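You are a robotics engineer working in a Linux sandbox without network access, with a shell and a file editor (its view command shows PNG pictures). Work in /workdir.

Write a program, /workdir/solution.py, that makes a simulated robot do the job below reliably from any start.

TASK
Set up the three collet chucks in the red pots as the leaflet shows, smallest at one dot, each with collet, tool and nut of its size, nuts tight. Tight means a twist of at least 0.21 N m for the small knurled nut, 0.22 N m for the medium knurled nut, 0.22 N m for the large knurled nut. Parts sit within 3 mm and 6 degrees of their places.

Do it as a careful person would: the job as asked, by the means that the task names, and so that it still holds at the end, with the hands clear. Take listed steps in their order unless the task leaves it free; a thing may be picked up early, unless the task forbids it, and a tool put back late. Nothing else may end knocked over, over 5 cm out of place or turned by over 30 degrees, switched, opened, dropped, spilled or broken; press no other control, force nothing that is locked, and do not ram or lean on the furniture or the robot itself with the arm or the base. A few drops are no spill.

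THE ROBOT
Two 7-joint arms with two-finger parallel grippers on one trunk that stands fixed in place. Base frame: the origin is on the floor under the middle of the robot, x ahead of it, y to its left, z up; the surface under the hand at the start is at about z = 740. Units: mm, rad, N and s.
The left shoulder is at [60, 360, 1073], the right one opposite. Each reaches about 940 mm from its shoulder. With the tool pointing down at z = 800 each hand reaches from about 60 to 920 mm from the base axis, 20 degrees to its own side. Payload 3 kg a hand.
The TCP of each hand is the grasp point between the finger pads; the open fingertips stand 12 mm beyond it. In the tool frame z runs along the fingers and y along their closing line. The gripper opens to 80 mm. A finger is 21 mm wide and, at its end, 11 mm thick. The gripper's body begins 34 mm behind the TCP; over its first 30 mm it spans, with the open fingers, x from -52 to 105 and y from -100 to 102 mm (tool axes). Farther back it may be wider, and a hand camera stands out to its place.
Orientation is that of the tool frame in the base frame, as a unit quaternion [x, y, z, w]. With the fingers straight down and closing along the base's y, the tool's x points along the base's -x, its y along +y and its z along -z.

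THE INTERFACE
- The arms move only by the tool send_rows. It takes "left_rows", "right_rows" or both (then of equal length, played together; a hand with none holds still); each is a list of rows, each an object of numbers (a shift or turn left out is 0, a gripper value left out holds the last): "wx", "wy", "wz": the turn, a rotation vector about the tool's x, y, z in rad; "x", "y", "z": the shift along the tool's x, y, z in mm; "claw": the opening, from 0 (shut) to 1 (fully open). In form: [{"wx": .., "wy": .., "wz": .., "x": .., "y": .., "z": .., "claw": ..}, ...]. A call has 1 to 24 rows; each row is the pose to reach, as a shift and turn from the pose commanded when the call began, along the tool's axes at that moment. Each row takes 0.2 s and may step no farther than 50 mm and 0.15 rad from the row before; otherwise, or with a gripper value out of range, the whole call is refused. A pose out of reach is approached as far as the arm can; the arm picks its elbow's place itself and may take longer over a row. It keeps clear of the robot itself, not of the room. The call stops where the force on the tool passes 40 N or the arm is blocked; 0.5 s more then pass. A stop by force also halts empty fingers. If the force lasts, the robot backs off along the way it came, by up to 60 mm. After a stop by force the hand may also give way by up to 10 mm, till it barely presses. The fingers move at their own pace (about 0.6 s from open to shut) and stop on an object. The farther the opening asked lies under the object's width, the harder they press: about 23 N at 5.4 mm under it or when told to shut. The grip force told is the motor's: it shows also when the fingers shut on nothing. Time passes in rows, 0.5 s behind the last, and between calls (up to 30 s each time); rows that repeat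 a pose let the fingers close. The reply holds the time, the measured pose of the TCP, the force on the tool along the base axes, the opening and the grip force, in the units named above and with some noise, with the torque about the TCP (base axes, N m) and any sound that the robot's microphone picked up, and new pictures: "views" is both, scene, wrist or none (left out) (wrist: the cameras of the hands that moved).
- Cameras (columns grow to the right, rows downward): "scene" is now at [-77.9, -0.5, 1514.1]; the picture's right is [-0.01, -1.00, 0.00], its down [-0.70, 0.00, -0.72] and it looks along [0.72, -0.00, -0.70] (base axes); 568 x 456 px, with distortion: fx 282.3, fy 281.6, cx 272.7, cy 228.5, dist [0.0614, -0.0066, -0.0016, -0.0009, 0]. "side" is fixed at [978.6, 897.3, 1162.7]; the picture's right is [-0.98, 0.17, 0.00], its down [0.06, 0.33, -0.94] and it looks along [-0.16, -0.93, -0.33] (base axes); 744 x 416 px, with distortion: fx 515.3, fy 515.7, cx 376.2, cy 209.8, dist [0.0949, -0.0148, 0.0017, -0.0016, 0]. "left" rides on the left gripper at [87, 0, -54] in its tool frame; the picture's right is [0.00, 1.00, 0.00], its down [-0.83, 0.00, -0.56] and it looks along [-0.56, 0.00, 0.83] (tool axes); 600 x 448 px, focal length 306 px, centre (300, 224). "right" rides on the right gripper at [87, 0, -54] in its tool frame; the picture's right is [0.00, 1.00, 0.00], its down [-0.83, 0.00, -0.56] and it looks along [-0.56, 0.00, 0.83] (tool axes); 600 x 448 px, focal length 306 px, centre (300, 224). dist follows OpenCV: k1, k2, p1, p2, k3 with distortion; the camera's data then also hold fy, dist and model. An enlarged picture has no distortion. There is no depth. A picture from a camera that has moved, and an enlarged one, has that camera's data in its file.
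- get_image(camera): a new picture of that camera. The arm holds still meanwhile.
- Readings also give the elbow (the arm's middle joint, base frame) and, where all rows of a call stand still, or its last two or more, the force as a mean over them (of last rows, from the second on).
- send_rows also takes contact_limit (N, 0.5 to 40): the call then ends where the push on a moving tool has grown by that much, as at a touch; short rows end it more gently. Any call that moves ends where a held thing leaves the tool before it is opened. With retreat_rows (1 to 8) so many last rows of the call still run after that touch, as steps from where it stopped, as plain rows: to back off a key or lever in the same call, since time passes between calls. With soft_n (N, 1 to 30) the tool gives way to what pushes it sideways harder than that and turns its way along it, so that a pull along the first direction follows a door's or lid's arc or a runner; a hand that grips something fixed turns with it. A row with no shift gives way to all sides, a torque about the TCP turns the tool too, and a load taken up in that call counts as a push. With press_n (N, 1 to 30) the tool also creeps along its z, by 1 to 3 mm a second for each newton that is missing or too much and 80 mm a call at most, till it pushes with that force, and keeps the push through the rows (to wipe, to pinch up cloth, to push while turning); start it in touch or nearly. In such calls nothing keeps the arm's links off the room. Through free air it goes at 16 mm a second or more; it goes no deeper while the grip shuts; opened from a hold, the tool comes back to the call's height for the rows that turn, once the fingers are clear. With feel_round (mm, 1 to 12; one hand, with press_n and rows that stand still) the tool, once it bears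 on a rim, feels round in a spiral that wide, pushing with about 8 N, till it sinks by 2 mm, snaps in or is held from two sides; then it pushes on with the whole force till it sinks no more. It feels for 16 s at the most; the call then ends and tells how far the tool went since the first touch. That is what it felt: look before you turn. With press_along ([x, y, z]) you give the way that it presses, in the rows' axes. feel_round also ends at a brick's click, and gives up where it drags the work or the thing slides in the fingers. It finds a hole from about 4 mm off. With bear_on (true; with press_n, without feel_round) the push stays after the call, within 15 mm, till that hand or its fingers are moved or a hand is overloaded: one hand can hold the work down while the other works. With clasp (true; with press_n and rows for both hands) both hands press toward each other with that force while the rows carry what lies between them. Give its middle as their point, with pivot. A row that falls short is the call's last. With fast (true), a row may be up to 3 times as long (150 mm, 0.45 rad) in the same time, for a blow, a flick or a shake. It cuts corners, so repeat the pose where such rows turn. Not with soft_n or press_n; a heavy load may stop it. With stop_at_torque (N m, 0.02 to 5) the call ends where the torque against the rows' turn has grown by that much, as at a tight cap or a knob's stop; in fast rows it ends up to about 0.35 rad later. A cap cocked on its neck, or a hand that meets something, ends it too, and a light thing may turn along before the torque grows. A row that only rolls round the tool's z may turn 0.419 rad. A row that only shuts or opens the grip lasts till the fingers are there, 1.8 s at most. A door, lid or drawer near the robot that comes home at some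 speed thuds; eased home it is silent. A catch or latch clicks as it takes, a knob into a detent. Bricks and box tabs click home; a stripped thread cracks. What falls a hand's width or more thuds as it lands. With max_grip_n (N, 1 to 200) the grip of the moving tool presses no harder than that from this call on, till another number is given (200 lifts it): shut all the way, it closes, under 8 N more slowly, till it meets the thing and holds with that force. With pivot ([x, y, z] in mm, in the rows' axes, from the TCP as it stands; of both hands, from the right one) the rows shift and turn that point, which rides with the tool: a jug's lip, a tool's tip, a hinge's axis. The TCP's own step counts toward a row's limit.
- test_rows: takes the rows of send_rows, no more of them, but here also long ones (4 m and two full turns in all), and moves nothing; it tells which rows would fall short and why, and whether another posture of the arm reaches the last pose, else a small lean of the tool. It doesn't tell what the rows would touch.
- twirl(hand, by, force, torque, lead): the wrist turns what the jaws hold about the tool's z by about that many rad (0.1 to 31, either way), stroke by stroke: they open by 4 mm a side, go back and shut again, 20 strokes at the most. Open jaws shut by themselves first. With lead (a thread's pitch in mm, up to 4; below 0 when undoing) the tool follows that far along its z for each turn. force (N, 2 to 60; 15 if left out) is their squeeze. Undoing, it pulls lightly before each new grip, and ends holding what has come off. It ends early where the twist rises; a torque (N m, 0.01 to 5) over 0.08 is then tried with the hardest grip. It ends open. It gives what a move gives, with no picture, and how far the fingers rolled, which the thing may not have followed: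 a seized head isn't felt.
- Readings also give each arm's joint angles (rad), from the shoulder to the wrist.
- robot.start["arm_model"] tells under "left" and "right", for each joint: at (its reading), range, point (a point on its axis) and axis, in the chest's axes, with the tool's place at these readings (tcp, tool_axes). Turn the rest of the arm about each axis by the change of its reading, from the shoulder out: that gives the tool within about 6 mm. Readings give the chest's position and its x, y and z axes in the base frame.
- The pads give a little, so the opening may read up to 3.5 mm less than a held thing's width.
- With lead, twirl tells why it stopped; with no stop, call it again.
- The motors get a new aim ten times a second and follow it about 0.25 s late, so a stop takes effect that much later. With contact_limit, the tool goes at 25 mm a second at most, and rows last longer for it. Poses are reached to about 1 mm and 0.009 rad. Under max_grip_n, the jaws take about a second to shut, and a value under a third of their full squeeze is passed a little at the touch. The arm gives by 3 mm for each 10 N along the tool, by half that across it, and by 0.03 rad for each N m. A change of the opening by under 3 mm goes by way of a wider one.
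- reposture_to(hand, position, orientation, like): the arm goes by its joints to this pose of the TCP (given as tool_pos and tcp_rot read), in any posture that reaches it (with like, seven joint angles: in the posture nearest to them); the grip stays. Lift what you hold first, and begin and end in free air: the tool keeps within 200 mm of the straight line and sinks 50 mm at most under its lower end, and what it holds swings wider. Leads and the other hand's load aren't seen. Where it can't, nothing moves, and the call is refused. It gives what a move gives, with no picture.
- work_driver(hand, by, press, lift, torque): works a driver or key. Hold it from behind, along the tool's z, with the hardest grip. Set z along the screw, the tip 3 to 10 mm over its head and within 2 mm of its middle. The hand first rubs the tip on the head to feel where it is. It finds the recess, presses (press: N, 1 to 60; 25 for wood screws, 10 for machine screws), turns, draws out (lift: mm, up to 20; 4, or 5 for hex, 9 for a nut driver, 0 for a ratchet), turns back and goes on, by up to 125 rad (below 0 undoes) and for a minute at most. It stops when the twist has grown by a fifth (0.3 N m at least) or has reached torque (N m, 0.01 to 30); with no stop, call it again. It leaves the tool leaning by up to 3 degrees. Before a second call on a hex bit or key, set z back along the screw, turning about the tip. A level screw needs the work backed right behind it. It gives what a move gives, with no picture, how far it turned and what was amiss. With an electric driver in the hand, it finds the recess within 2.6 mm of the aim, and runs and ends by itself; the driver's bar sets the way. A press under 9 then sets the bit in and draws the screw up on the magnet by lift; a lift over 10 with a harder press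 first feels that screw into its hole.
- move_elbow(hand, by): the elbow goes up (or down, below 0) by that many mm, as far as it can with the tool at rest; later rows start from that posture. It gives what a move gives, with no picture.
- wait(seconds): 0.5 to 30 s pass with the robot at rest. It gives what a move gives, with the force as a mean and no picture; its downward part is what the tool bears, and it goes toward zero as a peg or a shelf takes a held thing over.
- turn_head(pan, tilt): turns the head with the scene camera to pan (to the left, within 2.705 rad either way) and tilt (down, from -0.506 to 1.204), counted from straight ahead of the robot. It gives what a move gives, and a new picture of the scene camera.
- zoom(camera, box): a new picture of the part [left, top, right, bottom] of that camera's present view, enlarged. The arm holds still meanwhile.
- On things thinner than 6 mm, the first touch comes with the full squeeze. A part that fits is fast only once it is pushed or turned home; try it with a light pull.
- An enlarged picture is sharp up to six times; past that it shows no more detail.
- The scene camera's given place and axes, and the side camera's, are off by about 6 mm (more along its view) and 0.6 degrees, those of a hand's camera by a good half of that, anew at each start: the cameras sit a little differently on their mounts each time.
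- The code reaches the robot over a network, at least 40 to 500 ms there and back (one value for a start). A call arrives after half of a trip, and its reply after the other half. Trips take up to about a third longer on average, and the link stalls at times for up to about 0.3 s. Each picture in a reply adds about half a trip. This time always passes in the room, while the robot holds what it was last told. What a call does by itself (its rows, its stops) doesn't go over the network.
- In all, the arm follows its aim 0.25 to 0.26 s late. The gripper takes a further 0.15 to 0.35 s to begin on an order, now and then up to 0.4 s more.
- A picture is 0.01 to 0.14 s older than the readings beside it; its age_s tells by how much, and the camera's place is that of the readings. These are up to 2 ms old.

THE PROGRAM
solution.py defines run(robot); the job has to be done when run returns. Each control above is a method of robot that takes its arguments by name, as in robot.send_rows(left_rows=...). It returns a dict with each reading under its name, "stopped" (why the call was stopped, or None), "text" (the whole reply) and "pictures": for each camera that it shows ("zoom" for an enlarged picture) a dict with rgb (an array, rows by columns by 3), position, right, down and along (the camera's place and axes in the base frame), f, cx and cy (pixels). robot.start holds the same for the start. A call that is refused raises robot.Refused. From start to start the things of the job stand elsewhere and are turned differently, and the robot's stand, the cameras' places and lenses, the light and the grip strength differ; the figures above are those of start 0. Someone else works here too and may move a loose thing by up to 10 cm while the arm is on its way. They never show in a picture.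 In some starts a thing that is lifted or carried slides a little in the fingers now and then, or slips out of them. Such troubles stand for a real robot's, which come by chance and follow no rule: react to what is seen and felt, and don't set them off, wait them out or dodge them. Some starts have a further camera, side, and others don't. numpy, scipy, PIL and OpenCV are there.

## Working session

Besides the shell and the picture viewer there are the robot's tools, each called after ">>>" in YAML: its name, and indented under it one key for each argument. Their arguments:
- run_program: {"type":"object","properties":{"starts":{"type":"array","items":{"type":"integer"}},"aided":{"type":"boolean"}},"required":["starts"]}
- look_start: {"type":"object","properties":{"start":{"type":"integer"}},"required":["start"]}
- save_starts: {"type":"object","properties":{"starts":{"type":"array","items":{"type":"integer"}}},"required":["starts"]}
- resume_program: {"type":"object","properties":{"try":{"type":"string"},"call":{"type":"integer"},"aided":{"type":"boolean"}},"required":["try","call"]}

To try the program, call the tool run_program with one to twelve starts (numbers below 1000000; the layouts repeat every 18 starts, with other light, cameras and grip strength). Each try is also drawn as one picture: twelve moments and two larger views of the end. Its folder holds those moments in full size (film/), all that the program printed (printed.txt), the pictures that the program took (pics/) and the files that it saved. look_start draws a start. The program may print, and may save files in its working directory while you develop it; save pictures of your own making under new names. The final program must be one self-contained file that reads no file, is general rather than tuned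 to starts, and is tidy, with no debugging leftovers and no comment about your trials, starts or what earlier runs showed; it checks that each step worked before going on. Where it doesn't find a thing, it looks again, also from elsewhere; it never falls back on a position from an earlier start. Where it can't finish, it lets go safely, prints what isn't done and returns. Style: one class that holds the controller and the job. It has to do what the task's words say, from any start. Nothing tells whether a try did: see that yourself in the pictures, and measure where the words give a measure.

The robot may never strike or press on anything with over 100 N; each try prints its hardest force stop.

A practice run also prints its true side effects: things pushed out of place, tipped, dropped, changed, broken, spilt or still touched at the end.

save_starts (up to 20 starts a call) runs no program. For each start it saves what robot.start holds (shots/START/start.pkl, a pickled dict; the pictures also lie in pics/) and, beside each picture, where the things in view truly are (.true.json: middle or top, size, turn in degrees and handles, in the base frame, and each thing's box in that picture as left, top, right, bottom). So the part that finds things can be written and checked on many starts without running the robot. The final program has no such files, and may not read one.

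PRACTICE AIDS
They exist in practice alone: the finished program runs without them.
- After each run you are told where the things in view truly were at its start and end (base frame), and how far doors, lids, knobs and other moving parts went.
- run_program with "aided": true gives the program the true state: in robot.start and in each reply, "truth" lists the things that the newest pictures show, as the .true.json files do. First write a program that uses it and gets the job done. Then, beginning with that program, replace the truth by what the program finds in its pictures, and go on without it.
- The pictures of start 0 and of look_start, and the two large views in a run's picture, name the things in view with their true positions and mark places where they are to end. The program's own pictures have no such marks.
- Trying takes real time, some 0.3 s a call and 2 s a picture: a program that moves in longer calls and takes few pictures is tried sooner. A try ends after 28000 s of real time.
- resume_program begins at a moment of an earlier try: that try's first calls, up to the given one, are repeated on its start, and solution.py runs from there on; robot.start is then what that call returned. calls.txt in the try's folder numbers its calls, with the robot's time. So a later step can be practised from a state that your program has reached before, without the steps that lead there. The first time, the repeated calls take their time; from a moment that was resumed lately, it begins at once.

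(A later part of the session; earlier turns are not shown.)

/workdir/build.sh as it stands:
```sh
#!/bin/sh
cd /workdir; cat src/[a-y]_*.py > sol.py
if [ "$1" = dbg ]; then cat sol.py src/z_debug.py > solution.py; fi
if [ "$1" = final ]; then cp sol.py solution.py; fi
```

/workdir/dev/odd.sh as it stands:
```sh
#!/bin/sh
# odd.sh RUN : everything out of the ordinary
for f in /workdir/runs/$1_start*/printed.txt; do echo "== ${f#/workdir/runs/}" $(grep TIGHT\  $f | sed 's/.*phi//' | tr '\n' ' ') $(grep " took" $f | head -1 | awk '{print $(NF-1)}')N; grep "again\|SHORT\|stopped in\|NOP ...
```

>>> run_program:
  starts: [59,60,61,65,67,71,62,54]
  aided: true

```text
start 59: the program ran to its end; ended at 1541 s after 788 calls; force stops 0; side effects: none; picture: runs/034_start59/film.png
truly, at the start (base frame, mm): small collet chuck middle [644.0, 408.0, 762.0], turned -60.0 degrees; small gold collet middle [654.0, -143.0, 754.0], turned -162.0 degrees; black twist drill middle [710.0, -286.0, 778.0], turned -90.0 degrees; medium collet chuck middle [767.0, 297.0, 791.0], turned -70.0 degrees; medium gold collet middle [638.0, -275.0, 756.0], turned -34.0 degrees; silver edge finder middle [710.0, -174.0, 780.0], turned -50.0 degrees; large collet chuck middle [525.0, 300.0, 800.0], turned -50.0 degrees; large gold collet middle [484.0, -133.0, 757.0], turned 73.0 degrees; grey spot drill middle [710.0, -230.0, 781.0], turned -10.0 degrees; small knurled nut middle [508.0, -352.0, 751.0], turned -6.0 degrees; medium knurled nut middle [450.0, -47.0, 751.0], turned 28.0 degrees; large knurled nut middle [511.0, -270.0, 751.0], turned -101.0 degrees; leaflet middle [895.0, -2.0, 873.0], turned -91.0 degrees
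truly, at the end (base frame, mm): small collet chuck middle [620.0, 140.0, 805.0], turned -91.0 degrees; small gold collet middle [620.0, 140.0, 852.0], turned -94.0 degrees; black twist drill middle [620.0, 140.0, 871.0], turned -160.0 degrees; medium collet chuck middle [620.0, 50.0, 805.0], turned -89.0 degrees; medium gold collet middle [620.0, 50.0, 850.0], turned -21.0 degrees; silver edge finder middle [620.0, 50.0, 869.0], turned -46.0 degrees; large collet chuck middle [619.0, -40.0, 805.0], turned -90.0 degrees; large gold collet middle [619.0, -40.0, 849.0], turned 75.0 degrees; grey spot drill middle [619.0, -40.0, 868.0], turned -8.0 degrees; small knurled nut middle [620.0, 140.0, 859.0], turned 136.0 degrees; medium knurled nut middle [620.0, 50.0, 859.0], turned 14.0 degrees; large knurled nut middle [619.0, -40.0, 859.0], turned -146.0 degrees
0.6 -0.   0.3] tt0
[765 1442s]    twirl None [619.5, -40.2, 877.6] [0.8, 0.1, -0.1] 63.6 : 13.317 strokes: 5
[766 1506s]    twirl None [619.7, -39.9, 875.5] [0.1, -0.2, -0.2] 63.6 : 13.317 strokes: 6
[774 1520s]   wring True 2 strokes
[785 1533s]  = large nut [620. -40. 859.] t1 m0.42 E[0.7 0.1 0.4] tt0
[785 1533s] TIGHT large nut phi 16.0
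All three chucks are set up.
                                                                                                                                                                                                                                                                                                                                                                                                                                                                                                                                                                                                                                                                                                                                                                                                                                                                                                                                                                                                                                                                                                                                                                                                                                                                                                                                                                                                                                                                                                                                                                                                                                                                                                                                                                                                                                                                                                                                                                                                                                                                                                                                                                                    
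END 788 1540.5 ++++++++++++

start 60: the program ran to its end; ended at 1610 s after 858 calls; force stops 0; side effects: none; picture: runs/034_start60/film.png
truly, at the start (base frame, mm): small collet chuck middle [418.0, 124.0, 791.0], turned -47.0 degrees; small gold collet middle [513.0, -270.0, 754.0], turned -56.0 degrees; black twist drill middle [660.0, -336.0, 778.0], turned -90.0 degrees; medium collet chuck middle [633.0, 150.0, 761.0], turned -94.0 degrees; medium gold collet middle [607.0, -314.0, 756.0], turned 162.0 degrees; silver edge finder middle [660.0, -224.0, 780.0], turned -50.0 degrees; large collet chuck middle [459.0, 51.0, 791.0], turned -168.0 degrees; large gold collet middle [460.0, -252.0, 757.0], turned 174.0 degrees; grey spot drill middle [660.0, -280.0, 781.0], turned -10.0 degrees; small knurled nut middle [601.0, -487.0, 751.0], turned 151.0 degrees; medium knurled nut middle [465.0, -116.0, 751.0], turned 36.0 degrees; large knurled nut middle [467.0, -328.0, 751.0], turned -173.0 degrees; leaflet middle [842.0, 44.0, 873.0], turned -101.0 degrees
truly, at the end (base frame, mm): small collet chuck middle [570.0, 90.0, 805.0], turned -91.0 degrees; small gold collet middle [570.0, 90.0, 852.0], turned -48.0 degrees; black twist drill middle [570.0, 90.0, 871.0], turned -97.0 degrees; medium collet chuck middle [570.0, 0.0, 805.0], turned 89.0 degrees; medium gold collet middle [570.0, 0.0, 850.0], turned 115.0 degrees; silver edge finder middle [571.0, 0.0, 869.0], turned -50.0 degrees; large collet chuck middle [570.0, -90.0, 805.0], turned 90.0 degrees; large gold collet middle [570.0, -90.0, 849.0], turned 174.0 degrees; grey spot drill middle [570.0, -90.0, 868.0], turned -7.0 degrees; small knurled nut middle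 [570.0, 90.0, 859.0], turned 117.0 degrees; medium knurled nut middle [570.0, 0.0, 859.0], turned 16.0 degrees; large knurled nut middle [570.0, -90.0, 859.0], turned 158.0 degrees
  0.2  0.1] tt0
[836 1516s]    twirl None [570.1, -90.2, 877.6] [0.3, 0.5, 0.0] 63.5 : 13.317 strokes: 5
[837 1580s]    twirl None [570.0, -89.8, 876.2] [-0.2, -0.3, -0.5] 64.0 : 13.317 strokes: 6
[845 1595s]   wring True 2 strokes
[856 1604s]  = large nut [570. -90. 859.] t0 m0.41 E[-0.  -0.   0.4] tt0
[856 1604s] TIGHT large nut phi 14.0
All three chucks are set up.
                                                                                                                                                                                                                                                                                                                                                                                                                                                                                                                                                                                                                                                                                                                                                                                                                                                                                                                                                                                                                                                                                                                                                                                                                                                                                                                                                                                                                                                                                                                                                                                                                                                                                                                                                                                                                                                                                                                       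                                                                                                                                                                                                                                                             
END 858 1609.8 ++++++++++++

start 61: the program ran to its end; ended at 1270 s after 749 calls; force stops 0; side effects: none; picture: runs/034_start61/film.png
truly, at the start (base frame, mm): small collet chuck middle [727.0, 75.0, 791.0], turned 81.0 degrees; small gold collet middle [660.0, -206.0, 754.0], turned 129.0 degrees; black twist drill middle [710.0, -336.0, 778.0], turned -90.0 degrees; medium collet chuck middle [748.0, 148.0, 791.0], turned -158.0 degrees; medium gold collet middle [678.0, -427.0, 756.0], turned -88.0 degrees; silver edge finder middle [710.0, -224.0, 780.0], turned -50.0 degrees; large collet chuck middle [488.0, 109.0, 762.0], turned -108.0 degrees; large gold collet middle [600.0, -224.0, 762.0], turned -90.0 degrees; grey spot drill middle [710.0, -280.0, 781.0], turned -10.0 degrees; small knurled nut middle [525.0, -235.0, 751.0], turned 174.0 degrees; medium knurled nut middle [498.0, -152.0, 751.0], turned 123.0 degrees; large knurled nut middle [519.0, -325.0, 751.0], turned 87.0 degrees
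truly, at the end (base frame, mm): small collet chuck middle [620.0, 90.0, 805.0], turned 91.0 degrees; small gold collet middle [620.0, 90.0, 852.0], turned 128.0 degrees; black twist drill middle [620.0, 90.0, 871.0], turned -88.0 degrees; medium collet chuck middle [620.0, 0.0, 805.0], turned 90.0 degrees; medium gold collet middle [620.0, 0.0, 850.0], turned -90.0 degrees; silver edge finder middle [620.0, 0.0, 869.0], turned -51.0 degrees; large collet chuck middle [620.0, -90.0, 805.0], turned -89.0 degrees; large gold collet middle [620.0, -90.0, 849.0], turned -89.0 degrees; grey spot drill middle [620.0, -90.0, 868.0], turned -9.0 degrees; small knurled nut middle [620.0, 90.0, 859.0], turned 162.0 degrees; medium knurled nut middle [620.0, 0.0, 859.0], turned 109.0 degrees; large knurled nut middle [620.0, -90.0, 859.0], turned 72.0 degrees
e asked for [620.3, -89.7, 875.6] [0.9, 0.2, 0.7] 63.1 : 12.043 strokes: 6 stop
[747 1264s]  = large nut [620. -90. 859.] t1 m0.38 E[0.2 0.1 0.3] tt0
[747 1264s] TIGHT large nut phi 16.0
[749 1270s] SHORT right [ 350.  -520.  1080.     0.6    0.     0. ] [-2.   2.   4.5  0.   0.   0. ] [-0.199, -0.738, -0.269, 2.681, -0.195, 1.192, -0.925]
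All three chucks are set up.
                                                                                                                                                                                                                                                                                                                                                                                                                                                                                                                                                                                                                                                                                                                                                                                                                                                                                                                                                                                                                                                                                                                                                                                                                                                                                                                                                                                                                                                                                                                                                                                                                                                                                                                                                                                                                                                                                                                                                                                                                                                                                                                                                                                    
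END 749 1270.0 ++++++++++++

start 65: the program ran to its end; ended at 1619 s after 815 calls; force stops 0; side effects: none; picture: runs/034_start65/film.png
truly, at the start (base frame, mm): small collet chuck middle [562.0, 227.0, 780.0], turned -177.0 degrees; small gold collet middle [578.0, -230.0, 754.0], turned -142.0 degrees; black twist drill middle [610.0, -286.0, 778.0], turned -90.0 degrees; medium collet chuck middle [598.0, 81.0, 791.0], turned 147.0 degrees; medium gold collet middle [551.0, -354.0, 756.0], turned 129.0 degrees; silver edge finder middle [610.0, -174.0, 780.0], turned -50.0 degrees; large collet chuck middle [455.0, 65.0, 791.0], turned 45.0 degrees; large gold collet middle [500.0, -174.0, 762.0], turned -90.0 degrees; grey spot drill middle [610.0, -230.0, 781.0], turned -10.0 degrees; small knurled nut middle [420.0, -256.0, 751.0], turned 17.0 degrees; medium knurled nut middle [387.0, -95.0, 751.0], turned 111.0 degrees; large knurled nut middle [396.0, -158.0, 751.0], turned -12.0 degrees; leaflet middle [795.0, -12.0, 873.0], turned -84.0 degrees
truly, at the end (base frame, mm): small collet chuck middle [520.0, 140.0, 805.0], turned 89.0 degrees; small gold collet middle [520.0, 140.0, 852.0], turned 44.0 degrees; black twist drill middle [520.0, 140.0, 871.0], turned -122.0 degrees; medium collet chuck middle [520.0, 50.0, 805.0], turned 89.0 degrees; medium gold collet middle [520.0, 50.0, 850.0], turned 128.0 degrees; silver edge finder middle [520.0, 50.0, 869.0], turned -49.0 degrees; large collet chuck middle [520.0, -40.0, 805.0], turned 89.0 degrees; large gold collet middle [520.0, -40.0, 849.0], turned -88.0 degrees; grey spot drill middle [520.0, -40.0, 868.0], turned -9.0 degrees; small knurled nut middle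 [520.0, 140.0, 859.0], turned -6.0 degrees; medium knurled nut middle [520.0, 50.0, 859.0], turned 73.0 degrees; large knurled nut middle [520.0, -40.0, 859.0], turned -13.0 degrees
0.2 -0.1] tt0
[793 1525s]    twirl None [520.0, -40.6, 878.0] [0.5, -0.2, -0.9] 63.1 : 13.317 strokes: 5
[794 1590s]    twirl None [520.0, -40.5, 875.0] [-0.2, -0.1, -0.1] 63.1 : 13.317 strokes: 6
[802 1603s]   wring True 2 strokes
[813 1612s]  = large nut [519. -40. 859.] t0 m0.47 E[-0.5  0.2 -0.4] tt0
[813 1612s] TIGHT large nut phi 14.0
All three chucks are set up.
                                                                                                                                                                                                                                                                                                                                                                                                                                                                                                                                                                                                                                                                                                                                                                                                                                                                                                                                                                                                                                                                                                                                                                                                                                                                                                                                                                                                                                                                                                                                                                                                                                                                                                                                                                                                                                                                                                                      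                                                                                                                                                                                                                                                              
END 815 1618.5 ++++++++++++

start 67: the program ran to its end; ended at 1477 s after 815 calls; force stops 0; side effects: none; picture: runs/034_start67/film.png
truly, at the start (base frame, mm): small collet chuck middle [601.0, 251.0, 791.0], turned -48.0 degrees; small gold collet middle [682.0, -206.0, 754.0], turned 26.0 degrees; black twist drill middle [760.0, -236.0, 778.0], turned -90.0 degrees; medium collet chuck middle [839.0, 274.0, 762.0], turned -110.0 degrees; medium gold collet middle [581.0, -186.0, 756.0], turned 66.0 degrees; silver edge finder middle [760.0, -124.0, 780.0], turned -50.0 degrees; large collet chuck middle [522.0, 218.0, 791.0], turned 54.0 degrees; large gold collet middle [731.0, -59.0, 757.0], turned -161.0 degrees; grey spot drill middle [760.0, -180.0, 781.0], turned -10.0 degrees; small knurled nut middle [600.0, -305.0, 751.0], turned 109.0 degrees; medium knurled nut middle [575.0, -131.0, 751.0], turned 159.0 degrees; large knurled nut middle [514.0, -199.0, 751.0], turned -112.0 degrees
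truly, at the end (base frame, mm): small collet chuck middle [670.0, 190.0, 805.0], turned -89.0 degrees; small gold collet middle [670.0, 190.0, 852.0], turned 81.0 degrees; black twist drill middle [670.0, 190.0, 871.0], turned -135.0 degrees; medium collet chuck middle [670.0, 100.0, 805.0], turned -91.0 degrees; medium gold collet middle [670.0, 100.0, 850.0], turned -87.0 degrees; silver edge finder middle [669.0, 100.0, 869.0], turned -52.0 degrees; large collet chuck middle [670.0, 10.0, 805.0], turned 90.0 degrees; large gold collet middle [670.0, 10.0, 849.0], turned -161.0 degrees; grey spot drill middle [670.0, 10.0, 868.0], turned -9.0 degrees; small knurled nut middle [670.0, 190.0, 859.0], turned 40.0 degrees; medium knurled nut middle [670.0, 100.0, 859.0], turned -156.0 degrees; large knurled nut middle [670.0, 10.0, 859.0], turned -128.0 degrees
 E[0.2 0.2 0.2] tt0
[792 1378s]    twirl None [669.8, 10.0, 877.8] [0.6, -0.4, -0.3] 63.3 : 13.317 strokes: 5
[793 1445s]    twirl None [669.5, 9.4, 876.0] [0.5, 0.1, 0.1] 63.3 : 13.317 strokes: 6
[801 1457s]   wring True 2 strokes
[813 1470s]  = large nut [669.  10. 859.] t1 m0.44 E[-0.6  0.2  0.2] tt0
[813 1470s] TIGHT large nut phi 16.0
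All three chucks are set up.
                                                                                                                                                                                                                                                                                                                                                                                                                                                                                                                                                                                                                                                                                                                                                                                                                                                                                                                                                                                                                                                                                                                                                                                                                                                                                                                                                                                                                                                                                                                                                                                                                                                                                                                                                                                                                                                                                                                                                                                                                                                                                                                                                                                    
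END 815 1476.8 ++++++++++++

start 71: the program ran to its end; ended at 1659 s after 900 calls; force stops 0; side effects: none; picture: runs/034_start71/film.png
truly, at the start (base frame, mm): small collet chuck middle [359.0, 119.0, 791.0], turned -119.0 degrees; small gold collet middle [558.0, -230.0, 754.0], turned -54.0 degrees; black twist drill middle [610.0, -286.0, 778.0], turned -90.0 degrees; medium collet chuck middle [634.0, 183.0, 762.0], turned 137.0 degrees; medium gold collet middle [444.0, -312.0, 756.0], turned -11.0 degrees; silver edge finder middle [610.0, -174.0, 780.0], turned -50.0 degrees; large collet chuck middle [363.0, 416.0, 762.0], turned -173.0 degrees; large gold collet middle [350.0, -27.0, 757.0], turned -157.0 degrees; grey spot drill middle [610.0, -230.0, 781.0], turned -10.0 degrees; small knurled nut middle [420.0, -416.0, 751.0], turned 1.0 degrees; medium knurled nut middle [432.0, -141.0, 751.0], turned 168.0 degrees; large knurled nut middle [376.0, -235.0, 751.0], turned -66.0 degrees; leaflet middle [773.0, -41.0, 873.0], turned -79.0 degrees
truly, at the end (base frame, mm): small collet chuck middle [520.0, 140.0, 805.0], turned -91.0 degrees; small gold collet middle [520.0, 140.0, 852.0], turned 79.0 degrees; black twist drill middle [520.0, 140.0, 871.0], turned -91.0 degrees; medium collet chuck middle [520.0, 50.0, 805.0], turned -91.0 degrees; medium gold collet middle [520.0, 50.0, 850.0], turned -118.0 degrees; silver edge finder middle [520.0, 50.0, 869.0], turned -49.0 degrees; large collet chuck middle [519.0, -40.0, 805.0], turned 91.0 degrees; large gold collet middle [520.0, -40.0, 849.0], turned -157.0 degrees; grey spot drill middle [520.0, -40.0, 868.0], turned -9.0 degrees; small knurled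 nut middle [520.0, 140.0, 859.0], turned -6.0 degrees; medium knurled nut middle [520.0, 50.0, 859.0], turned 145.0 degrees; large knurled nut middle [519.0, -40.0, 859.0], turned -81.0 degrees
35, 1.382, -0.531]
[877 1563s]    twirl None [520.0, -40.3, 877.8] [0.8, 0.0, -0.4] 63.6 : 13.317 strokes: 5
[878 1628s]    twirl None [519.7, -39.9, 876.3] [-0.2, -0.2, 0.9] 63.6 : 13.317 strokes: 6
[886 1640s]   wring True 2 strokes
[897 1652s]  = large nut [520. -40. 859.] t0 m0.44 E[0.7 0.1 0.3] tt0
[897 1652s] TIGHT large nut phi 15.0
All three chucks are set up.
                                                                                                                                                                                                                                                                                                                                                                                                                                                                                                                                                                                                                                                                                                                                                                                                                                                                                                                                                                                                                                                                                                                                                                                                                                                                                                                                                                                                                                                                                                                                                                                                                                                                                                                                                                                                                                                                                                          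                                                                                                                                                                                                                                                                          
END 900 1658.6 ++++++++++++

start 62: the program ran to its end; ended at 1667 s after 850 calls; force stops 0; side effects: none; picture: runs/034_start62/film.png
truly, at the start (base frame, mm): small collet chuck middle [519.0, 305.0, 791.0], turned -154.0 degrees; small gold collet middle [486.0, -34.0, 754.0], turned -167.0 degrees; black twist drill middle [660.0, -186.0, 778.0], turned -90.0 degrees; medium collet chuck middle [667.0, 194.0, 791.0], turned -56.0 degrees; medium gold collet middle [545.0, -282.0, 756.0], turned 139.0 degrees; silver edge finder middle [660.0, -74.0, 780.0], turned -50.0 degrees; large collet chuck middle [418.0, 233.0, 791.0], turned 94.0 degrees; large gold collet middle [570.0, -17.0, 752.0], turned -15.0 degrees; grey spot drill middle [660.0, -130.0, 781.0], turned -10.0 degrees; small knurled nut middle [428.0, -227.0, 751.0], turned 161.0 degrees; medium knurled nut middle [430.0, -22.0, 751.0], turned -114.0 degrees; large knurled nut middle [448.0, -92.0, 751.0], turned -153.0 degrees
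truly, at the end (base frame, mm): small collet chuck middle [570.0, 240.0, 805.0], turned -89.0 degrees; small gold collet middle [570.0, 240.0, 852.0], turned -164.0 degrees; black twist drill middle [570.0, 240.0, 871.0], turned -139.0 degrees; medium collet chuck middle [570.0, 150.0, 805.0], turned -91.0 degrees; medium gold collet middle [570.0, 150.0, 850.0], turned 141.0 degrees; silver edge finder middle [570.0, 150.0, 869.0], turned -50.0 degrees; large collet chuck middle [570.0, 60.0, 805.0], turned 90.0 degrees; large gold collet middle [570.0, 60.0, 849.0], turned 51.0 degrees; grey spot drill middle [570.0, 60.0, 868.0], turned -10.0 degrees; small knurled nut middle [570.0, 240.0, 859.0], turned 148.0 degrees; medium knurled nut middle [570.0, 150.0, 859.0], turned -127.0 degrees; large knurled nut middle [570.0, 60.0, 859.0], turned -170.0 degrees
.5 -0.5  0.2] tt0
[827 1562s]    twirl None [569.5, 59.9, 877.6] [-0.1, 0.2, -0.5] 63.7 : 13.317 strokes: 5
[828 1630s]    twirl None [569.7, 60.6, 875.0] [0.3, 0.4, -1.0] 63.7 : 13.317 strokes: 6
[836 1644s]   wring True 2 strokes
[848 1660s]  = large nut [570.  60. 859.] t1 m0.43 E[-0.3 -0.  -0.1] tt0
[848 1660s] TIGHT large nut phi 17.0
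All three chucks are set up.
                                                                                                                                                                                                                                                                                                                                                                                                                                                                                                                                                                                                                                                                                                                                                                                                                                                                                                                                                                                                                                                                                                                                                                                                                                                                                                                                                                                                                                                                                                                                                                                                                                                                                                                                                                                                                                                                                                                                                                                                                                                                                                                                                                                    
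END 850 1667.0 ++++++++++++

start 54: the program ran to its end; ended at 1427 s after 747 calls; force stops 0; side effects: none; picture: runs/034_start54/film.png
truly, at the start (base frame, mm): small collet chuck middle [740.0, -300.0, 800.0], turned 115.0 degrees; small gold collet middle [798.0, 188.0, 754.0], turned -131.0 degrees; black twist drill middle [640.0, 286.0, 778.0], turned 90.0 degrees; medium collet chuck middle [552.0, -154.0, 791.0], turned -34.0 degrees; medium gold collet middle [591.0, 242.0, 756.0], turned 40.0 degrees; silver edge finder middle [640.0, 174.0, 780.0], turned 130.0 degrees; large collet chuck middle [825.0, -300.0, 800.0], turned 130.0 degrees; large gold collet middle [616.0, 99.0, 757.0], turned -123.0 degrees; grey spot drill middle [640.0, 230.0, 781.0], turned 170.0 degrees; small knurled nut middle [837.0, 355.0, 751.0], turned -103.0 degrees; medium knurled nut middle [857.0, 189.0, 751.0], turned -148.0 degrees; large knurled nut middle [852.0, 270.0, 751.0], turned 125.0 degrees; leaflet middle [368.0, -147.0, 873.0], turned 96.0 degrees
truly, at the end (base frame, mm): small collet chuck middle [730.0, -140.0, 805.0], turned 91.0 degrees; small gold collet middle [730.0, -140.0, 852.0], turned -100.0 degrees; black twist drill middle [730.0, -140.0, 871.0], turned 148.0 degrees; medium collet chuck middle [730.0, -50.0, 805.0], turned 90.0 degrees; medium gold collet middle [730.0, -50.0, 850.0], turned 29.0 degrees; silver edge finder middle [730.0, -50.0, 869.0], turned 130.0 degrees; large collet chuck middle [730.0, 40.0, 805.0], turned 90.0 degrees; large gold collet middle [730.0, 40.0, 849.0], turned -112.0 degrees; grey spot drill middle [730.0, 40.0, 868.0], turned 29.0 degrees; small knurled nut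 middle [730.0, -140.0, 859.0], turned -132.0 degrees; medium knurled nut middle [730.0, -50.0, 859.0], turned 169.0 degrees; large knurled nut middle [730.0, 40.0, 859.0], turned 48.0 degrees
.4 -0.   0.3] tt0
[723 1332s]    twirl None [729.9, 39.4, 878.6] [0.1, 0.4, -0.8] 62.3 : 13.317 strokes: 6
[724 1391s]    twirl None [729.6, 39.7, 876.7] [-0.5, 1.6, -0.3] 62.7 : 13.317 strokes: 6
[732 1403s]   wring True 2 strokes
[744 1418s]  = large nut [730.  40. 859.] t1 m0.44 E[-0.2  0.5  0.1] tt0
[744 1418s] TIGHT large nut phi 17.0
All three chucks are set up.
                                                                                                                                                                                                                                                                                                                                                                                                                                                                                                                                                                                                                                                                                                                                                                                                                                                                                                                                                                                                                                                                                                                                                                                                                                                                                                                                                                                                                                                                                                                                                                                                                                                                                                                                                                                                                                                                                                            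                                                                                                                                                                                                                                                                        
END 747 1426.9 ++++++++++++
```

```bash
cd /workdir && dev/odd.sh 034 170; rm -rf tmp/src_034; cp -r src tmp/src_034; df -h /workdir | tail -1; du -sh runs
```

```text
== 034_start54/printed.txt 15.0 13.0 17.0 44.1N
[32 49s] SHORT right [ 404.17 -357.06 1064.04 0.3 0.16 0. ] [-0.47 0.76 4.06 0. -0. -0. ] [-0.154, -0.548, 0.171, 2.581, 0.04, 1.251, -0.33]
[272 388s] SHORT right [ 350. -520. 1080. 0.6 0. 0. ] [ 0.1 4.9 1.4 0. 0.01 -0. ] [-0.155, -0.744, -0.297, 2.688, -0.223, 1.187, -0.89]
[429 602s] SHORT left [ 729.2 -138.45 938.2 -0.79 -0.43 0. ] [ 4.2 0.55 1.6 -0. 0. -0. ] [0.756, 0.897, -0.187, 1.189, 0.326, 0.656, -0.337]
[449 630s] SHORT right [ 720.27 -101.24 1002.09 1.83 0. 0. ] [ 2.03 -0.76 -6.39 -0. 0.01 0.01] [0.372, 0.581, 0.002, 1.429, -0.005, 1.143, -1.454]
[510 733s] SHORT left [727.8 40.3 934.1 -2.88 0.09 0. ] [-0.9 0.9 -6. 0. -0. -0.01] [0.112, 0.766, 0.469, 1.4, -0.454, 1.016, -2.189]
[616 1000s] SHORT right [ 350. -520. 1080. 0.6 0. 0. ] [ 2. -4.6 -1.9 0. -0. 0.01] [-0.051, -0.747, -0.417, 2.672, -0.293, 1.19, -0.855]
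[620 1009s] SHORT left [856.44 189.59 804.84 -0.26 -0.26 0. ] [ 1.96 -0.89 6.26 -0. -0. -0.01] [0.286, 1.093, -0.119, 1.108, 0.187, 0.684, -0.148]
[653 1055s] SHORT left [ 350. 520. 1080. -0.6 0. 0. ] [ 0.6 4.3 -1.7 -0. 0. 0. ] [-0.272, -0.71, -0.218, 2.688, -0.157, 1.154, -0.979]
== 034_start59/printed.txt 22.0 16.0 16.0 28.1N
[151 226s] REPLAN small chuck left (0, 40, None) [643.6 441. 863.8 -1.55 -0.52 0.01] [620.19 137.82 848.49 -1.57 0.7 0. ] 38 38 cost 4.4 cpu 0.4
[682 1161s] send_rows stopped in row 3 (left hand): it sank and bears again, or is held from two sides
== 034_start60/printed.txt 18.0 19.0 14.0 23.0N
[192 270s] REPLAN medium chuck left (0, 80, None) [666.6 148.4 865.9 -3.2 -0.08 0. ] [ 416. -158.68 774.48 -1.57 0.1 -0. ] 33 41 cost 9.0 cpu 3.8
[229 328s] REPLAN medium chuck right (0, -25, None) [ 415.3 -158.8 864.1 1.56 0.69 0.01] [570.79 -1.43 848.95 2.09 -0.44 0. ] 41 41 cost 3.9 cpu 0.4
== 034_start61/printed.txt 13.0 14.0 16.0 32.0N
[215 288s] SHORT right [453.13 110.52 873.34 3.09 0.69 0. ] [-6.33 1.08 1.26 0.01 0. 0. ] [0.447, 0.482, 0.55, 2.101, -1.468, 0.787, -1.002]
[495 622s] send_rows stopped in row 3 (right hand): it sank and bears again, or is held from two sides; the commanded pos [619.9, -0.3, 890.3] [0.4, 0.3, -0.5] 8.9 
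[749 1270s] SHORT right [ 350. -520. 1080. 0.6 0. 0. ] [-2. 2. 4.5 0. 0. 0. ] [-0.199, -0.738, -0.269, 2.681, -0.195, 1.192, -0.925]
== 034_start62/printed.txt 13.0 12.0 17.0 34.2N
[3 6s] SHORT right [ 350. -520. 1080. 0.6 0. 0. ] [-4.2 1.6 -0.1 0. -0. 0. ] [0.157, -0.862, -0.579, 2.681, -0.449, 1.262, -0.705]
[58 99s] SHORT right [600.69 131.66 910.62 2.62 0. 0. ] [-2.79 -4.36 -1.72 -0. 0.01 0. ] [0.307, 0.817, 0.588, 1.407, -0.489, 1.063, -1.63]
[204 323s] SHORT left [ 350. 520. 1080. -0.6 0. 0. ] [-4.6 0.5 -2. -0. 0. -0.01] [-0.152, -0.749, -0.323, 2.693, -0.234, 1.185, -0.904]
the medium collet may have been moved; trying again
[469 756s] SHORT right [ 350. -520. 1080. 0.6 0. 0. ] [-1.2 -0.6 6.4 0. 0.01 -0. ] [0.3, -0.922, -0.675, 2.646, -0.545, 1.335, -0.609]
[473 765s] SHORT left [ 481.31 -235.4 813.25 -0.52 -0. 0. ] [-2.11 -2. 8.25 -0. -0. -0.01] [0.6, 0.942, 0.48, 1.388, -0.48, 0.922, 0.674]
[539 871s] SHORT left [ 350. 520. 1080. -0.6 0. 0. ] [ 0.2 -4.9 1.6 -0. 0. 0. ] [-0.401, -0.714, -0.079, 2.693, -0.061, 1.161, -1.038]
[589 952s] send_rows stopped in row 3 (right hand): it sank and bears again, or is held from two sides; the commanded pos [572.0, 148.1, 890.3] [0.6, 0.6, 0.6] 8.6 
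[669 1068s] SHORT right [ 350. -520. 1080. 0.6 0. 0. ] [ 1.6 -5. 2.6 0. 0. -0. ] [0.445, -1.011, -0.785, 2.628, -0.658, 1.401, -0.515]
[673 1078s] SHORT left [ 428.63 -227.55 804.95 -0.52 -0. 0. ] [ 3.47 0.75 4.95 0. 0. -0.01] [0.841, 0.799, 0.192, 1.59, -0.188, 0.77, 0.592]
== 034_start65/printed.txt 22.0 22.0 14.0 30.1N
[31 46s] SHORT left [ 350. 520. 1080. -0.6 0. 0. ] [ 4.4 0.9 0.4 -0. -0.01 -0. ] [-0.513, -0.688, 0.01, 2.681, 0.012, 1.147, -1.115]
[149 210s] REPLAN small chuck left (0, -5, None) [562.8 253.5 895. -1.65 -0.58 -0. ] [520.33 139.57 849.24 -3.4 -0.09 0. ] 30 38 cost 3.6 cpu 0.5
== 034_start67/printed.txt 25.0 14.0 16.0 35.7N
[357 486s] send_rows stopped in row 3 (right hand): it sank and bears again, or is held from two sides; the commanded pos [667.1, 186.4, 871.7] [-0.4, 1.8, 1.2] 15.8 
[634 836s] SHORT right [652.39 179.34 972.5 3.67 0.3 0. ] [-1.29 -4.04 -0. -1.41 -0.27 0.01] [0.744, 1.168, -0.002, 0.464, -0.028, 1.518, -1.51]
== 034_start71/printed.txt 21.0 22.0 15.0 24.2N
[81 113s] SHORT right [ 350. -520. 1080. 0.6 0. 0. ] [ 1.3 -4.2 2.8 0.01 0. 0. ] [-0.386, -0.693, -0.113, 2.674, -0.08, 1.166, -1.049]
[83 117s] SHORT left [489.34 67.5 910.62 -0.52 0. 0. ] [ 0.06 0.8 -4.32 0. 0.01 0. ] [-0.185, 0.243, 0.773, 2.316, -0.276, 0.677, 0.271]
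[141 198s] SHORT right [359.23 118.88 870.27 0.8 0.09 -0. ] [-0.43 4.22 -0.67 -0. 0. -0.01] [0.183, 0.585, 0.862, 2.056, -0.572, 0.862, 0.593]
[216 310s] SHORT right [357.87 -75.2 873.01 1.61 0.51 -0. ] [-5.17 1.6 -0.01 0. 0. -0. ] [0.129, 0.222, 0.763, 2.403, -0.553, 1.072, -0.311]
[227 322s] REPLAN medium chuck right (0, -40, None) [357.5 -75.7 863.2 1.61 0.51 -0. ] [520.52 47.9 848.49 1.83 -0.7 0. ] 41 41 cost 4.4 cpu 0.5
[569 751s] send_rows stopped in row 3 (right hand): it sank and bears again, or is held from two sides; the commanded pos [519.7, 50.9, 889.1] [0.1, -0.8, -0.3] 9.2 
[594 780s] SHORT right [520.56 -40.02 943.4 0. 0.09 0. ] [ 5.34 -1.08 -2.5 0. -0. -0. ] [0.52, 0.248, 0.072, 2.087, 0.035, 0.88, 0.564]
[868 1503s] SHORT left [ 350. 520. 1080. -0.6 0. 0. ] [-5.8 0.1 -3.2 0. -0.01 -0. ] [0.401, -1.016, -0.768, 2.662, -0.635, 1.382, -0.531]
/dev/vda        252G  8.0G   74G  10% /
6.4G	runs
```

View /workdir/runs/034_start71/film.png

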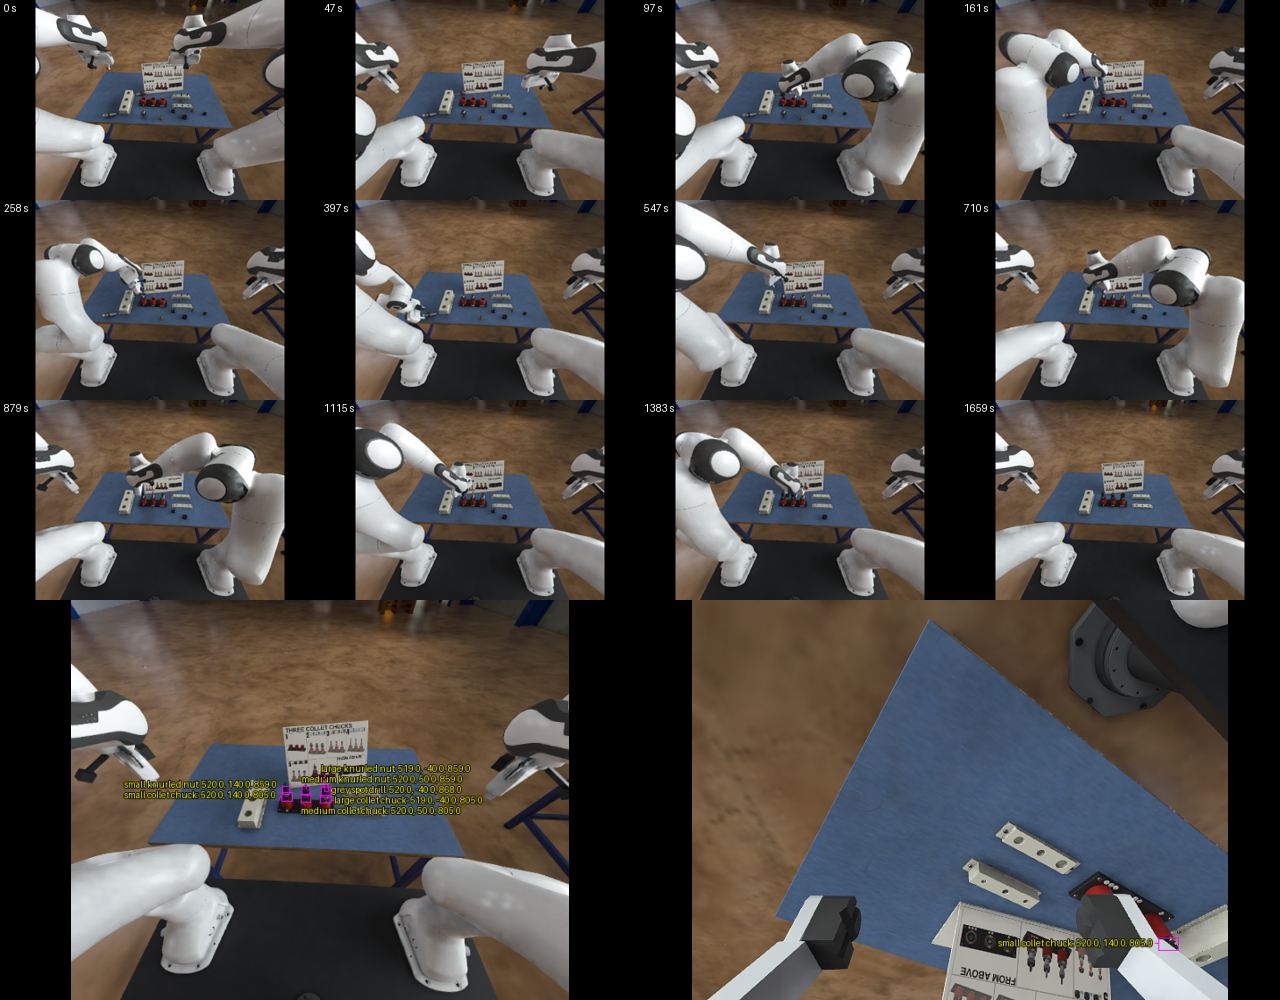

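```bash
cd /workdir && awk '$1>=626 && $1<=642' runs/034_start67/log.txt | cut -c1-260; grep -n "^\[6[23][0-9] " runs/034_start67/printed.txt | cut -c1-220; grep -h "sound\|heard" runs/034_start*/log.txt | cut -c1-20,150-330 | head -30
```

```text
626 827 send_rows right 3  [669.4  188.4  921.3    1.05  -0.43   0.  ] [-0.9, -1.4, 0.3] 43.6 0.1 [0.735, 0.852, -0.021, 1.299, 0.267, 0.599, -0.515] [276.1, -164.4, 1219.4] 
628 830 send_rows right 5  [653.1  171.   979.3    0.78  -0.26  -0.  ] [0.2, 0.1, -0.7] 79.7 0.1 [0.855, 0.761, -0.183, 1.258, 0.175, 0.88, -0.138] [251.9, -160.9, 1247.8] 
629 830 send_rows right 1  [652.4  173.4  981.2    0.78  -0.25   0.  ] [0.8, 0.4, 0.0] 79.7 0.0 [0.853, 0.766, -0.178, 1.241, 0.176, 0.897, -0.138] [255.1, -157.8, 1244.2] 
633 835 send_rows right 13  [651.3  174.3  971.9    2.2    0.02   0.  ] [-0.2, -0.1, -0.2] 79.7 0.1 [0.733, 1.091, 0.016, 0.606, -0.033, 1.449, -1.456] [294.8, -145.6, 1143.7] 
634 836 send_rows right 14  [651.1  175.3  972.5    2.25   0.03   0.01] [-0.6, -0.2, -0.5] 79.7 0.2 [0.744, 1.168, -0.002, 0.464, -0.028, 1.518, -1.51] [297.6, -142.9, 1124.7] 
635 840 send_rows right 13  [651.9  180.1  972.3    3.67   0.3   -0.  ] [0.0, 0.5, -0.1] 79.7 0.0 [0.637, 0.764, 0.161, 1.281, -0.236, 0.815, -2.796] [274.8, -182.6, 1243.2] 
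636 840 send_rows right 1  [653.1  178.6  973.     3.66   0.3    0.01] [-0.2, -0.1, 0.0] 79.7 0.1 [0.641, 0.768, 0.154, 1.271, -0.239, 0.829, -2.786] [276.2, -185.0, 1246.0] 
639 845 send_rows right 15  [ 490.7  -198.    973.6     2.01    0.14    0.  ] [0.5, -0.7, -0.1] 79.7 0.0 [0.531, -0.122, -0.134, 2.487, -0.218, 0.782, -1.459] [103.6, -349.2, 1396.7] 
640 849 send_rows right 16  [ 351.8  -520.3  1080.7     0.61    0.      0.  ] [-0.4, -0.3, -1.0] 79.7 0.1 [-0.065, -0.749, -0.391, 2.674, -0.281, 1.196, -0.857] [-102.2, -380.2, 1355.5] 
641 850 move_elbow right 0  [ 352.1  -519.8  1080.6     0.61    0.      0.  ] [-0.3, 0.5, 0.4] 79.7 0.0 [-0.211, -0.716, -0.26, 2.679, -0.185, 1.173, -0.946] [-91.2, -349.0, 1362.6] 
642 855 send_rows left 17  [670.5  188.4  925.    -0.06   0.     0.  ] [0.4, -0.3, -0.1] 41.9 0.0 [0.295, 0.424, -0.023, 1.876, 0.012, 0.841, 0.208] [256.7, 302.7, 1326.5] 
95:[624 825s]  let go [669.6  189.   878.3    1.05  -0.43   0.  ]
96:[634 836s] SHORT right [652.39 179.34 972.5    3.67   0.3    0.  ] [-1.29 -4.04 -0.   -1.41 -0.27  0.01] [0.744, 1.168, -0.002, 0.464, -0.028, 1.518, -1.51]
97:[638 841s]  = small nut [670. 190. 866.] t1 m0.42 E[ 0.2 -0.2  0.7] tt0
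```

```bash
cd /workdir && cat dev/slips.py; grep -H "left the tool\|has left the fingers" runs/0{18,19,2[0-9],3[0-9]}_start*/log.txt 2>/dev/null | sed 's/runs\///; s/\/log.txt//; s/  */ /g' | awk '{print $1,$3,$4,$5,$6,$7,$8,$9,$10,$11,$12}' | cut -c1-110 | head -60
```

```text
import glob,re
for f in sorted(glob.glob('/workdir/runs/02[5-9]*/printed.txt')):
    L=open(f).read().split('\n'); lg=open(f.replace('printed','log')).read().split('\n')
    for i,l in enumerate(L):
        if 'trying again' in l and ('held thing left' in l or 'has left the f' in l):
            pl=[x for x in L[:i] if 'PLAN ' in x or 'ESCAPE' in x][-1]; name=re.search(r'(small|medium|large) \w+',pl).group(0)
            took=[x for x in L[:i] if ' took' in x][-1]; n0=int(took[1:].split()[0])
            nxt=[x for x in L[i:] if '= '+name in x or 'FAILED '+name in x][:1]
            seq=[x for x in lg if x and x.split()[0].isdigit() and int(x.split()[0])>=n0]
            k=[j for j,x in enumerate(seq) if 'left the tool' in x or float(re.findall(r'\] ([-\d.]+) ',x)[0])<2][0]
            p=lambda x:re.search(r'\[(.*?)\]',x).group(1).split()[:3]
            print(f[14:-12],name,'| took',p(seq[0]),seq[0].split()[1],'lost',k,p(seq[k]),seq[k].split()[1],'|',re.sub(' +',' ',nxt[0].split(name)[1])[:28] if nxt else '')
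019_start2:267 send_rows right 14 [ 587.3 -241.8 875. 2.88 -0.08] [-0.7,
019_start2:606 send_rows right 18 [ 520. -156.5 886.1 -0. 0.34] [0.2,
019_start6:163 send_rows left 17 [657. 132.4 922.3 -3.07 0.04] [-0.1, -0.2,
019_start6:528 send_rows left 13 [ 461.2 -191.9 799. -1.57 -0.01] [-0.3,
019_start9:165 send_rows left 14 [662.6 329.7 946.8 -2.31 0.01] [-0.3, -1.4,
025_start12:184 send_rows left 9 [721.1 226.6 898.3 -0.27 -0. -0. ]
025_start12:484 send_rows right 10 [595.3 34. 937.7 3.41 0. -0. ]
026_start10:943 send_rows right 6 [ 709.2 -180.4 834. 0.52 0. 0.
026_start10:1042 send_rows right 19 [ 571.4 -127.1 889.1 2.62 0.46 -0.
026_start14:673 send_rows left 19 [682. 138.2 790.6 1.16 -0.33 0.14] [0.6,
026_start2:224 send_rows right 11 8 [ 620.7 -140.3 868.8 -0. 0.09
027_start11:325 send_rows right 4 [581. 73.5 918.5 0.52 0. 0. ]
027_start11:1887 send_rows left 9 [516.4 -44.5 948.3 -1.04 0.08 -0. ]
027_start11:2012 send_rows left 16 [457.1 18.4 909.2 -2.61 -0.06 -0. ]
027_start14:1278 send_rows right 8 4 [431.5 3.3 759.9 2.09 0.3 0.01]
027_start6:491 send_rows right 9 [ 512.5 -269.9 808.3 3.15 -0.17 -0.
027_start6:737 send_rows right 12 [ 537.7 -212.6 827. -1.68 0.66 -0.08]
027_start9:421 send_rows left 9 [705.7 443.6 915.5 -0.85 0. -0. ]
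027_start9:653 send_rows right 9 [410.8 -29.3 831.5 2.95 0.69 0.13] [0.0,
027_start9:1439 send_rows right 14 [433. -56.3 786.6 2.1 0.79 0. ]
028_start21:442 send_rows right 15 [621.6 88.8 940.4 -0.79 -0. -0. ]
028_start21:859 send_rows right 12 [619.2 -90.5 951.2 0. 0.26 -0. ]
028_start24:653 send_rows left 9 [519.5 -56.9 933.7 -2.09 0.09 -0.01] [0.8,
028_start24:839 send_rows right 3 [ 467.2 -327.5 793.7 0. 0.34 0.
029_start38:421 send_rows right 8 [592.5 -94. 953.2 -0.41 0.09 0.01] [0.2,
029_start38:808 send_rows right 11 [491.6 86.5 813.8 4.27 0.09 0.11] [0.3,
029_start38:1116 send_rows left 16 [ 486.2 -107.5 849.7 -1.76 0.1 0.
029_start38:1489 send_rows left 10 [ 562.5 -117.8 900.3 -0.26 0. -0.
029_start43:386 send_rows left 13 [563.4 -27.7 934. -2.89 0.55 0. ]
```

```bash
cd /workdir && python3 dev/slips.py 2>&1 | cut -c1-170
```

```text
025_start12 medium chuck | took ['720.2', '227.7', '828.8'] 240 lost 1 ['721.1', '226.6', '898.3'] 243 |  [717. 221. 791.] t0 m0.42 E
025_start12 medium tool | took ['659.6', '-123.5', '800.'] 634 lost 2 ['595.3', '34.', '937.7'] 637 |  [679. -31. 750.] t90 m0.29 
026_start10 large tool | took ['709.6', '-179.7', '803.'] 1227 lost 1 ['709.5', '-180.5', '832.2'] 1228 |  [ 710. -181. 781.] t0 m0.41
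026_start10 medium tool | took ['527.3', '-379.6', '755.8'] 1374 lost 2 ['571.4', '-127.1', '889.1'] 1378 |  [778. 189. 745.] t90 m0.43 
026_start14 small collet | took ['682.2', '138.5', '758.8'] 1039 lost 1 ['681.8', '137.9', '789.1'] 1041 |  [727. 80. 748.] t82 m0.52 E
026_start2 large chuck | took ['480.', '98.4', '828.'] 280 lost 8 ['620.7', '-140.3', '868.8'] 294 |  [ 620. -140. 806.] t0 m0.42
027_start11 medium chuck | took ['581.2', '74.7', '828.'] 483 lost 1 ['581.3', '73.3', '918.'] 486 |  [556. 92. 771.] t62 m0.44 E
027_start11 large nut | took ['425.7', '-161.2', '765.'] 2827 lost 2 ['516.4', '-44.5', '948.3'] 2831 |  [ 570. -133. 761.] t90 m0.3
027_start11 large nut | took ['379.8', '84.5', '762.7'] 3022 lost 2 ['457.1', '18.4', '909.2'] 3026 |  [422. 40. 761.] t90 m0.34 E
027_start6 medium collet | took ['608.9', '-200.9', '761.1'] 1116 lost 2 ['537.7', '-212.6', '827.'] 1120 |  [ 656. -140. 750.] t82 m0.5
027_start9 medium chuck | took ['705.7', '443.5', '828.'] 570 lost 1 ['705.7', '443.6', '915.5'] 572 |  [704. 443. 791.] t0 m0.46 E
027_start9 large chuck | took ['410.5', '-29.5', '772.9'] 891 lost 1 ['410.8', '-29.3', '831.5'] 893 |  [442. -40. 762.] t74 m0.45 
027_start9 small tool | took ['433.4', '-56.', '756.3'] 1977 lost 1 ['433.', '-56.1', '786.3'] 1978 |  [440. -72. 745.] t90 m0.60 
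028_start21 small tool | took ['709.8', '-335.9', '796.3'] 581 lost 2 ['621.6', '88.8', '940.4'] 587 |  [796. -24. 744.] t90 m0.70 
028_start21 large nut | took ['532.8', '-312.3', '764.3'] 1566 lost 2 ['619.2', '-90.5', '951.2'] 1570 |  [ 594. -156. 751.] t0 m0.45
028_start24 medium nut | took ['465.4', '-117.4', '765.1'] 1109 lost 2 ['519.5', '-56.9', '933.7'] 1113 |  [375. 68. 751.] t180 m0.38 
028_start24 large nut | took ['468.3', '-328.4', '764.3'] 1540 lost 1 ['467.2', '-327.5', '793.7'] 1543 |  [ 465. -341. 751.] t0 m0.51
029_start38 large chuck | took ['478.8', '98.7', '828.4'] 600 lost 2 ['592.5', '-94.', '953.2'] 607 |  [511. 46. 791.] t0 m0.43 E[
029_start38 small collet | took ['461.4', '98.', '758.5'] 1200 lost 2 ['491.6', '86.5', '813.8'] 1204 |  [-186.0, 127.0, 8.0] 82
029_start38 medium tool | took ['686.1', '93.2', '753.8'] 1648 lost 3 ['486.2', '-107.5', '849.7'] 1657 |  [510. -37. 746.] t90 m0.47 
029_start38 medium nut | took ['507.6', '-191.5', '764.9'] 2290 lost 2 ['562.5', '-117.8', '900.3'] 2293 |  [ 526. -148. 751.] t0 m0.42
029_start43 medium chuck | took ['513.2', '-48.1', '774.3'] 560 lost 2 ['563.4', '-27.7', '934.'] 567 |  [597. -47. 772.] t74 m0.42 
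```

```bash
cd /workdir && ./build.sh final && python3 -c "import solution; print('ok')" && awk 'length>120' solution.py | wc -l; grep -c "Dbg\|pickle\|open(" solution.py; md5sum solution.py
```

```text
ok
0
0
edf218037506270d062b54ba74b52f5b  solution.py
```

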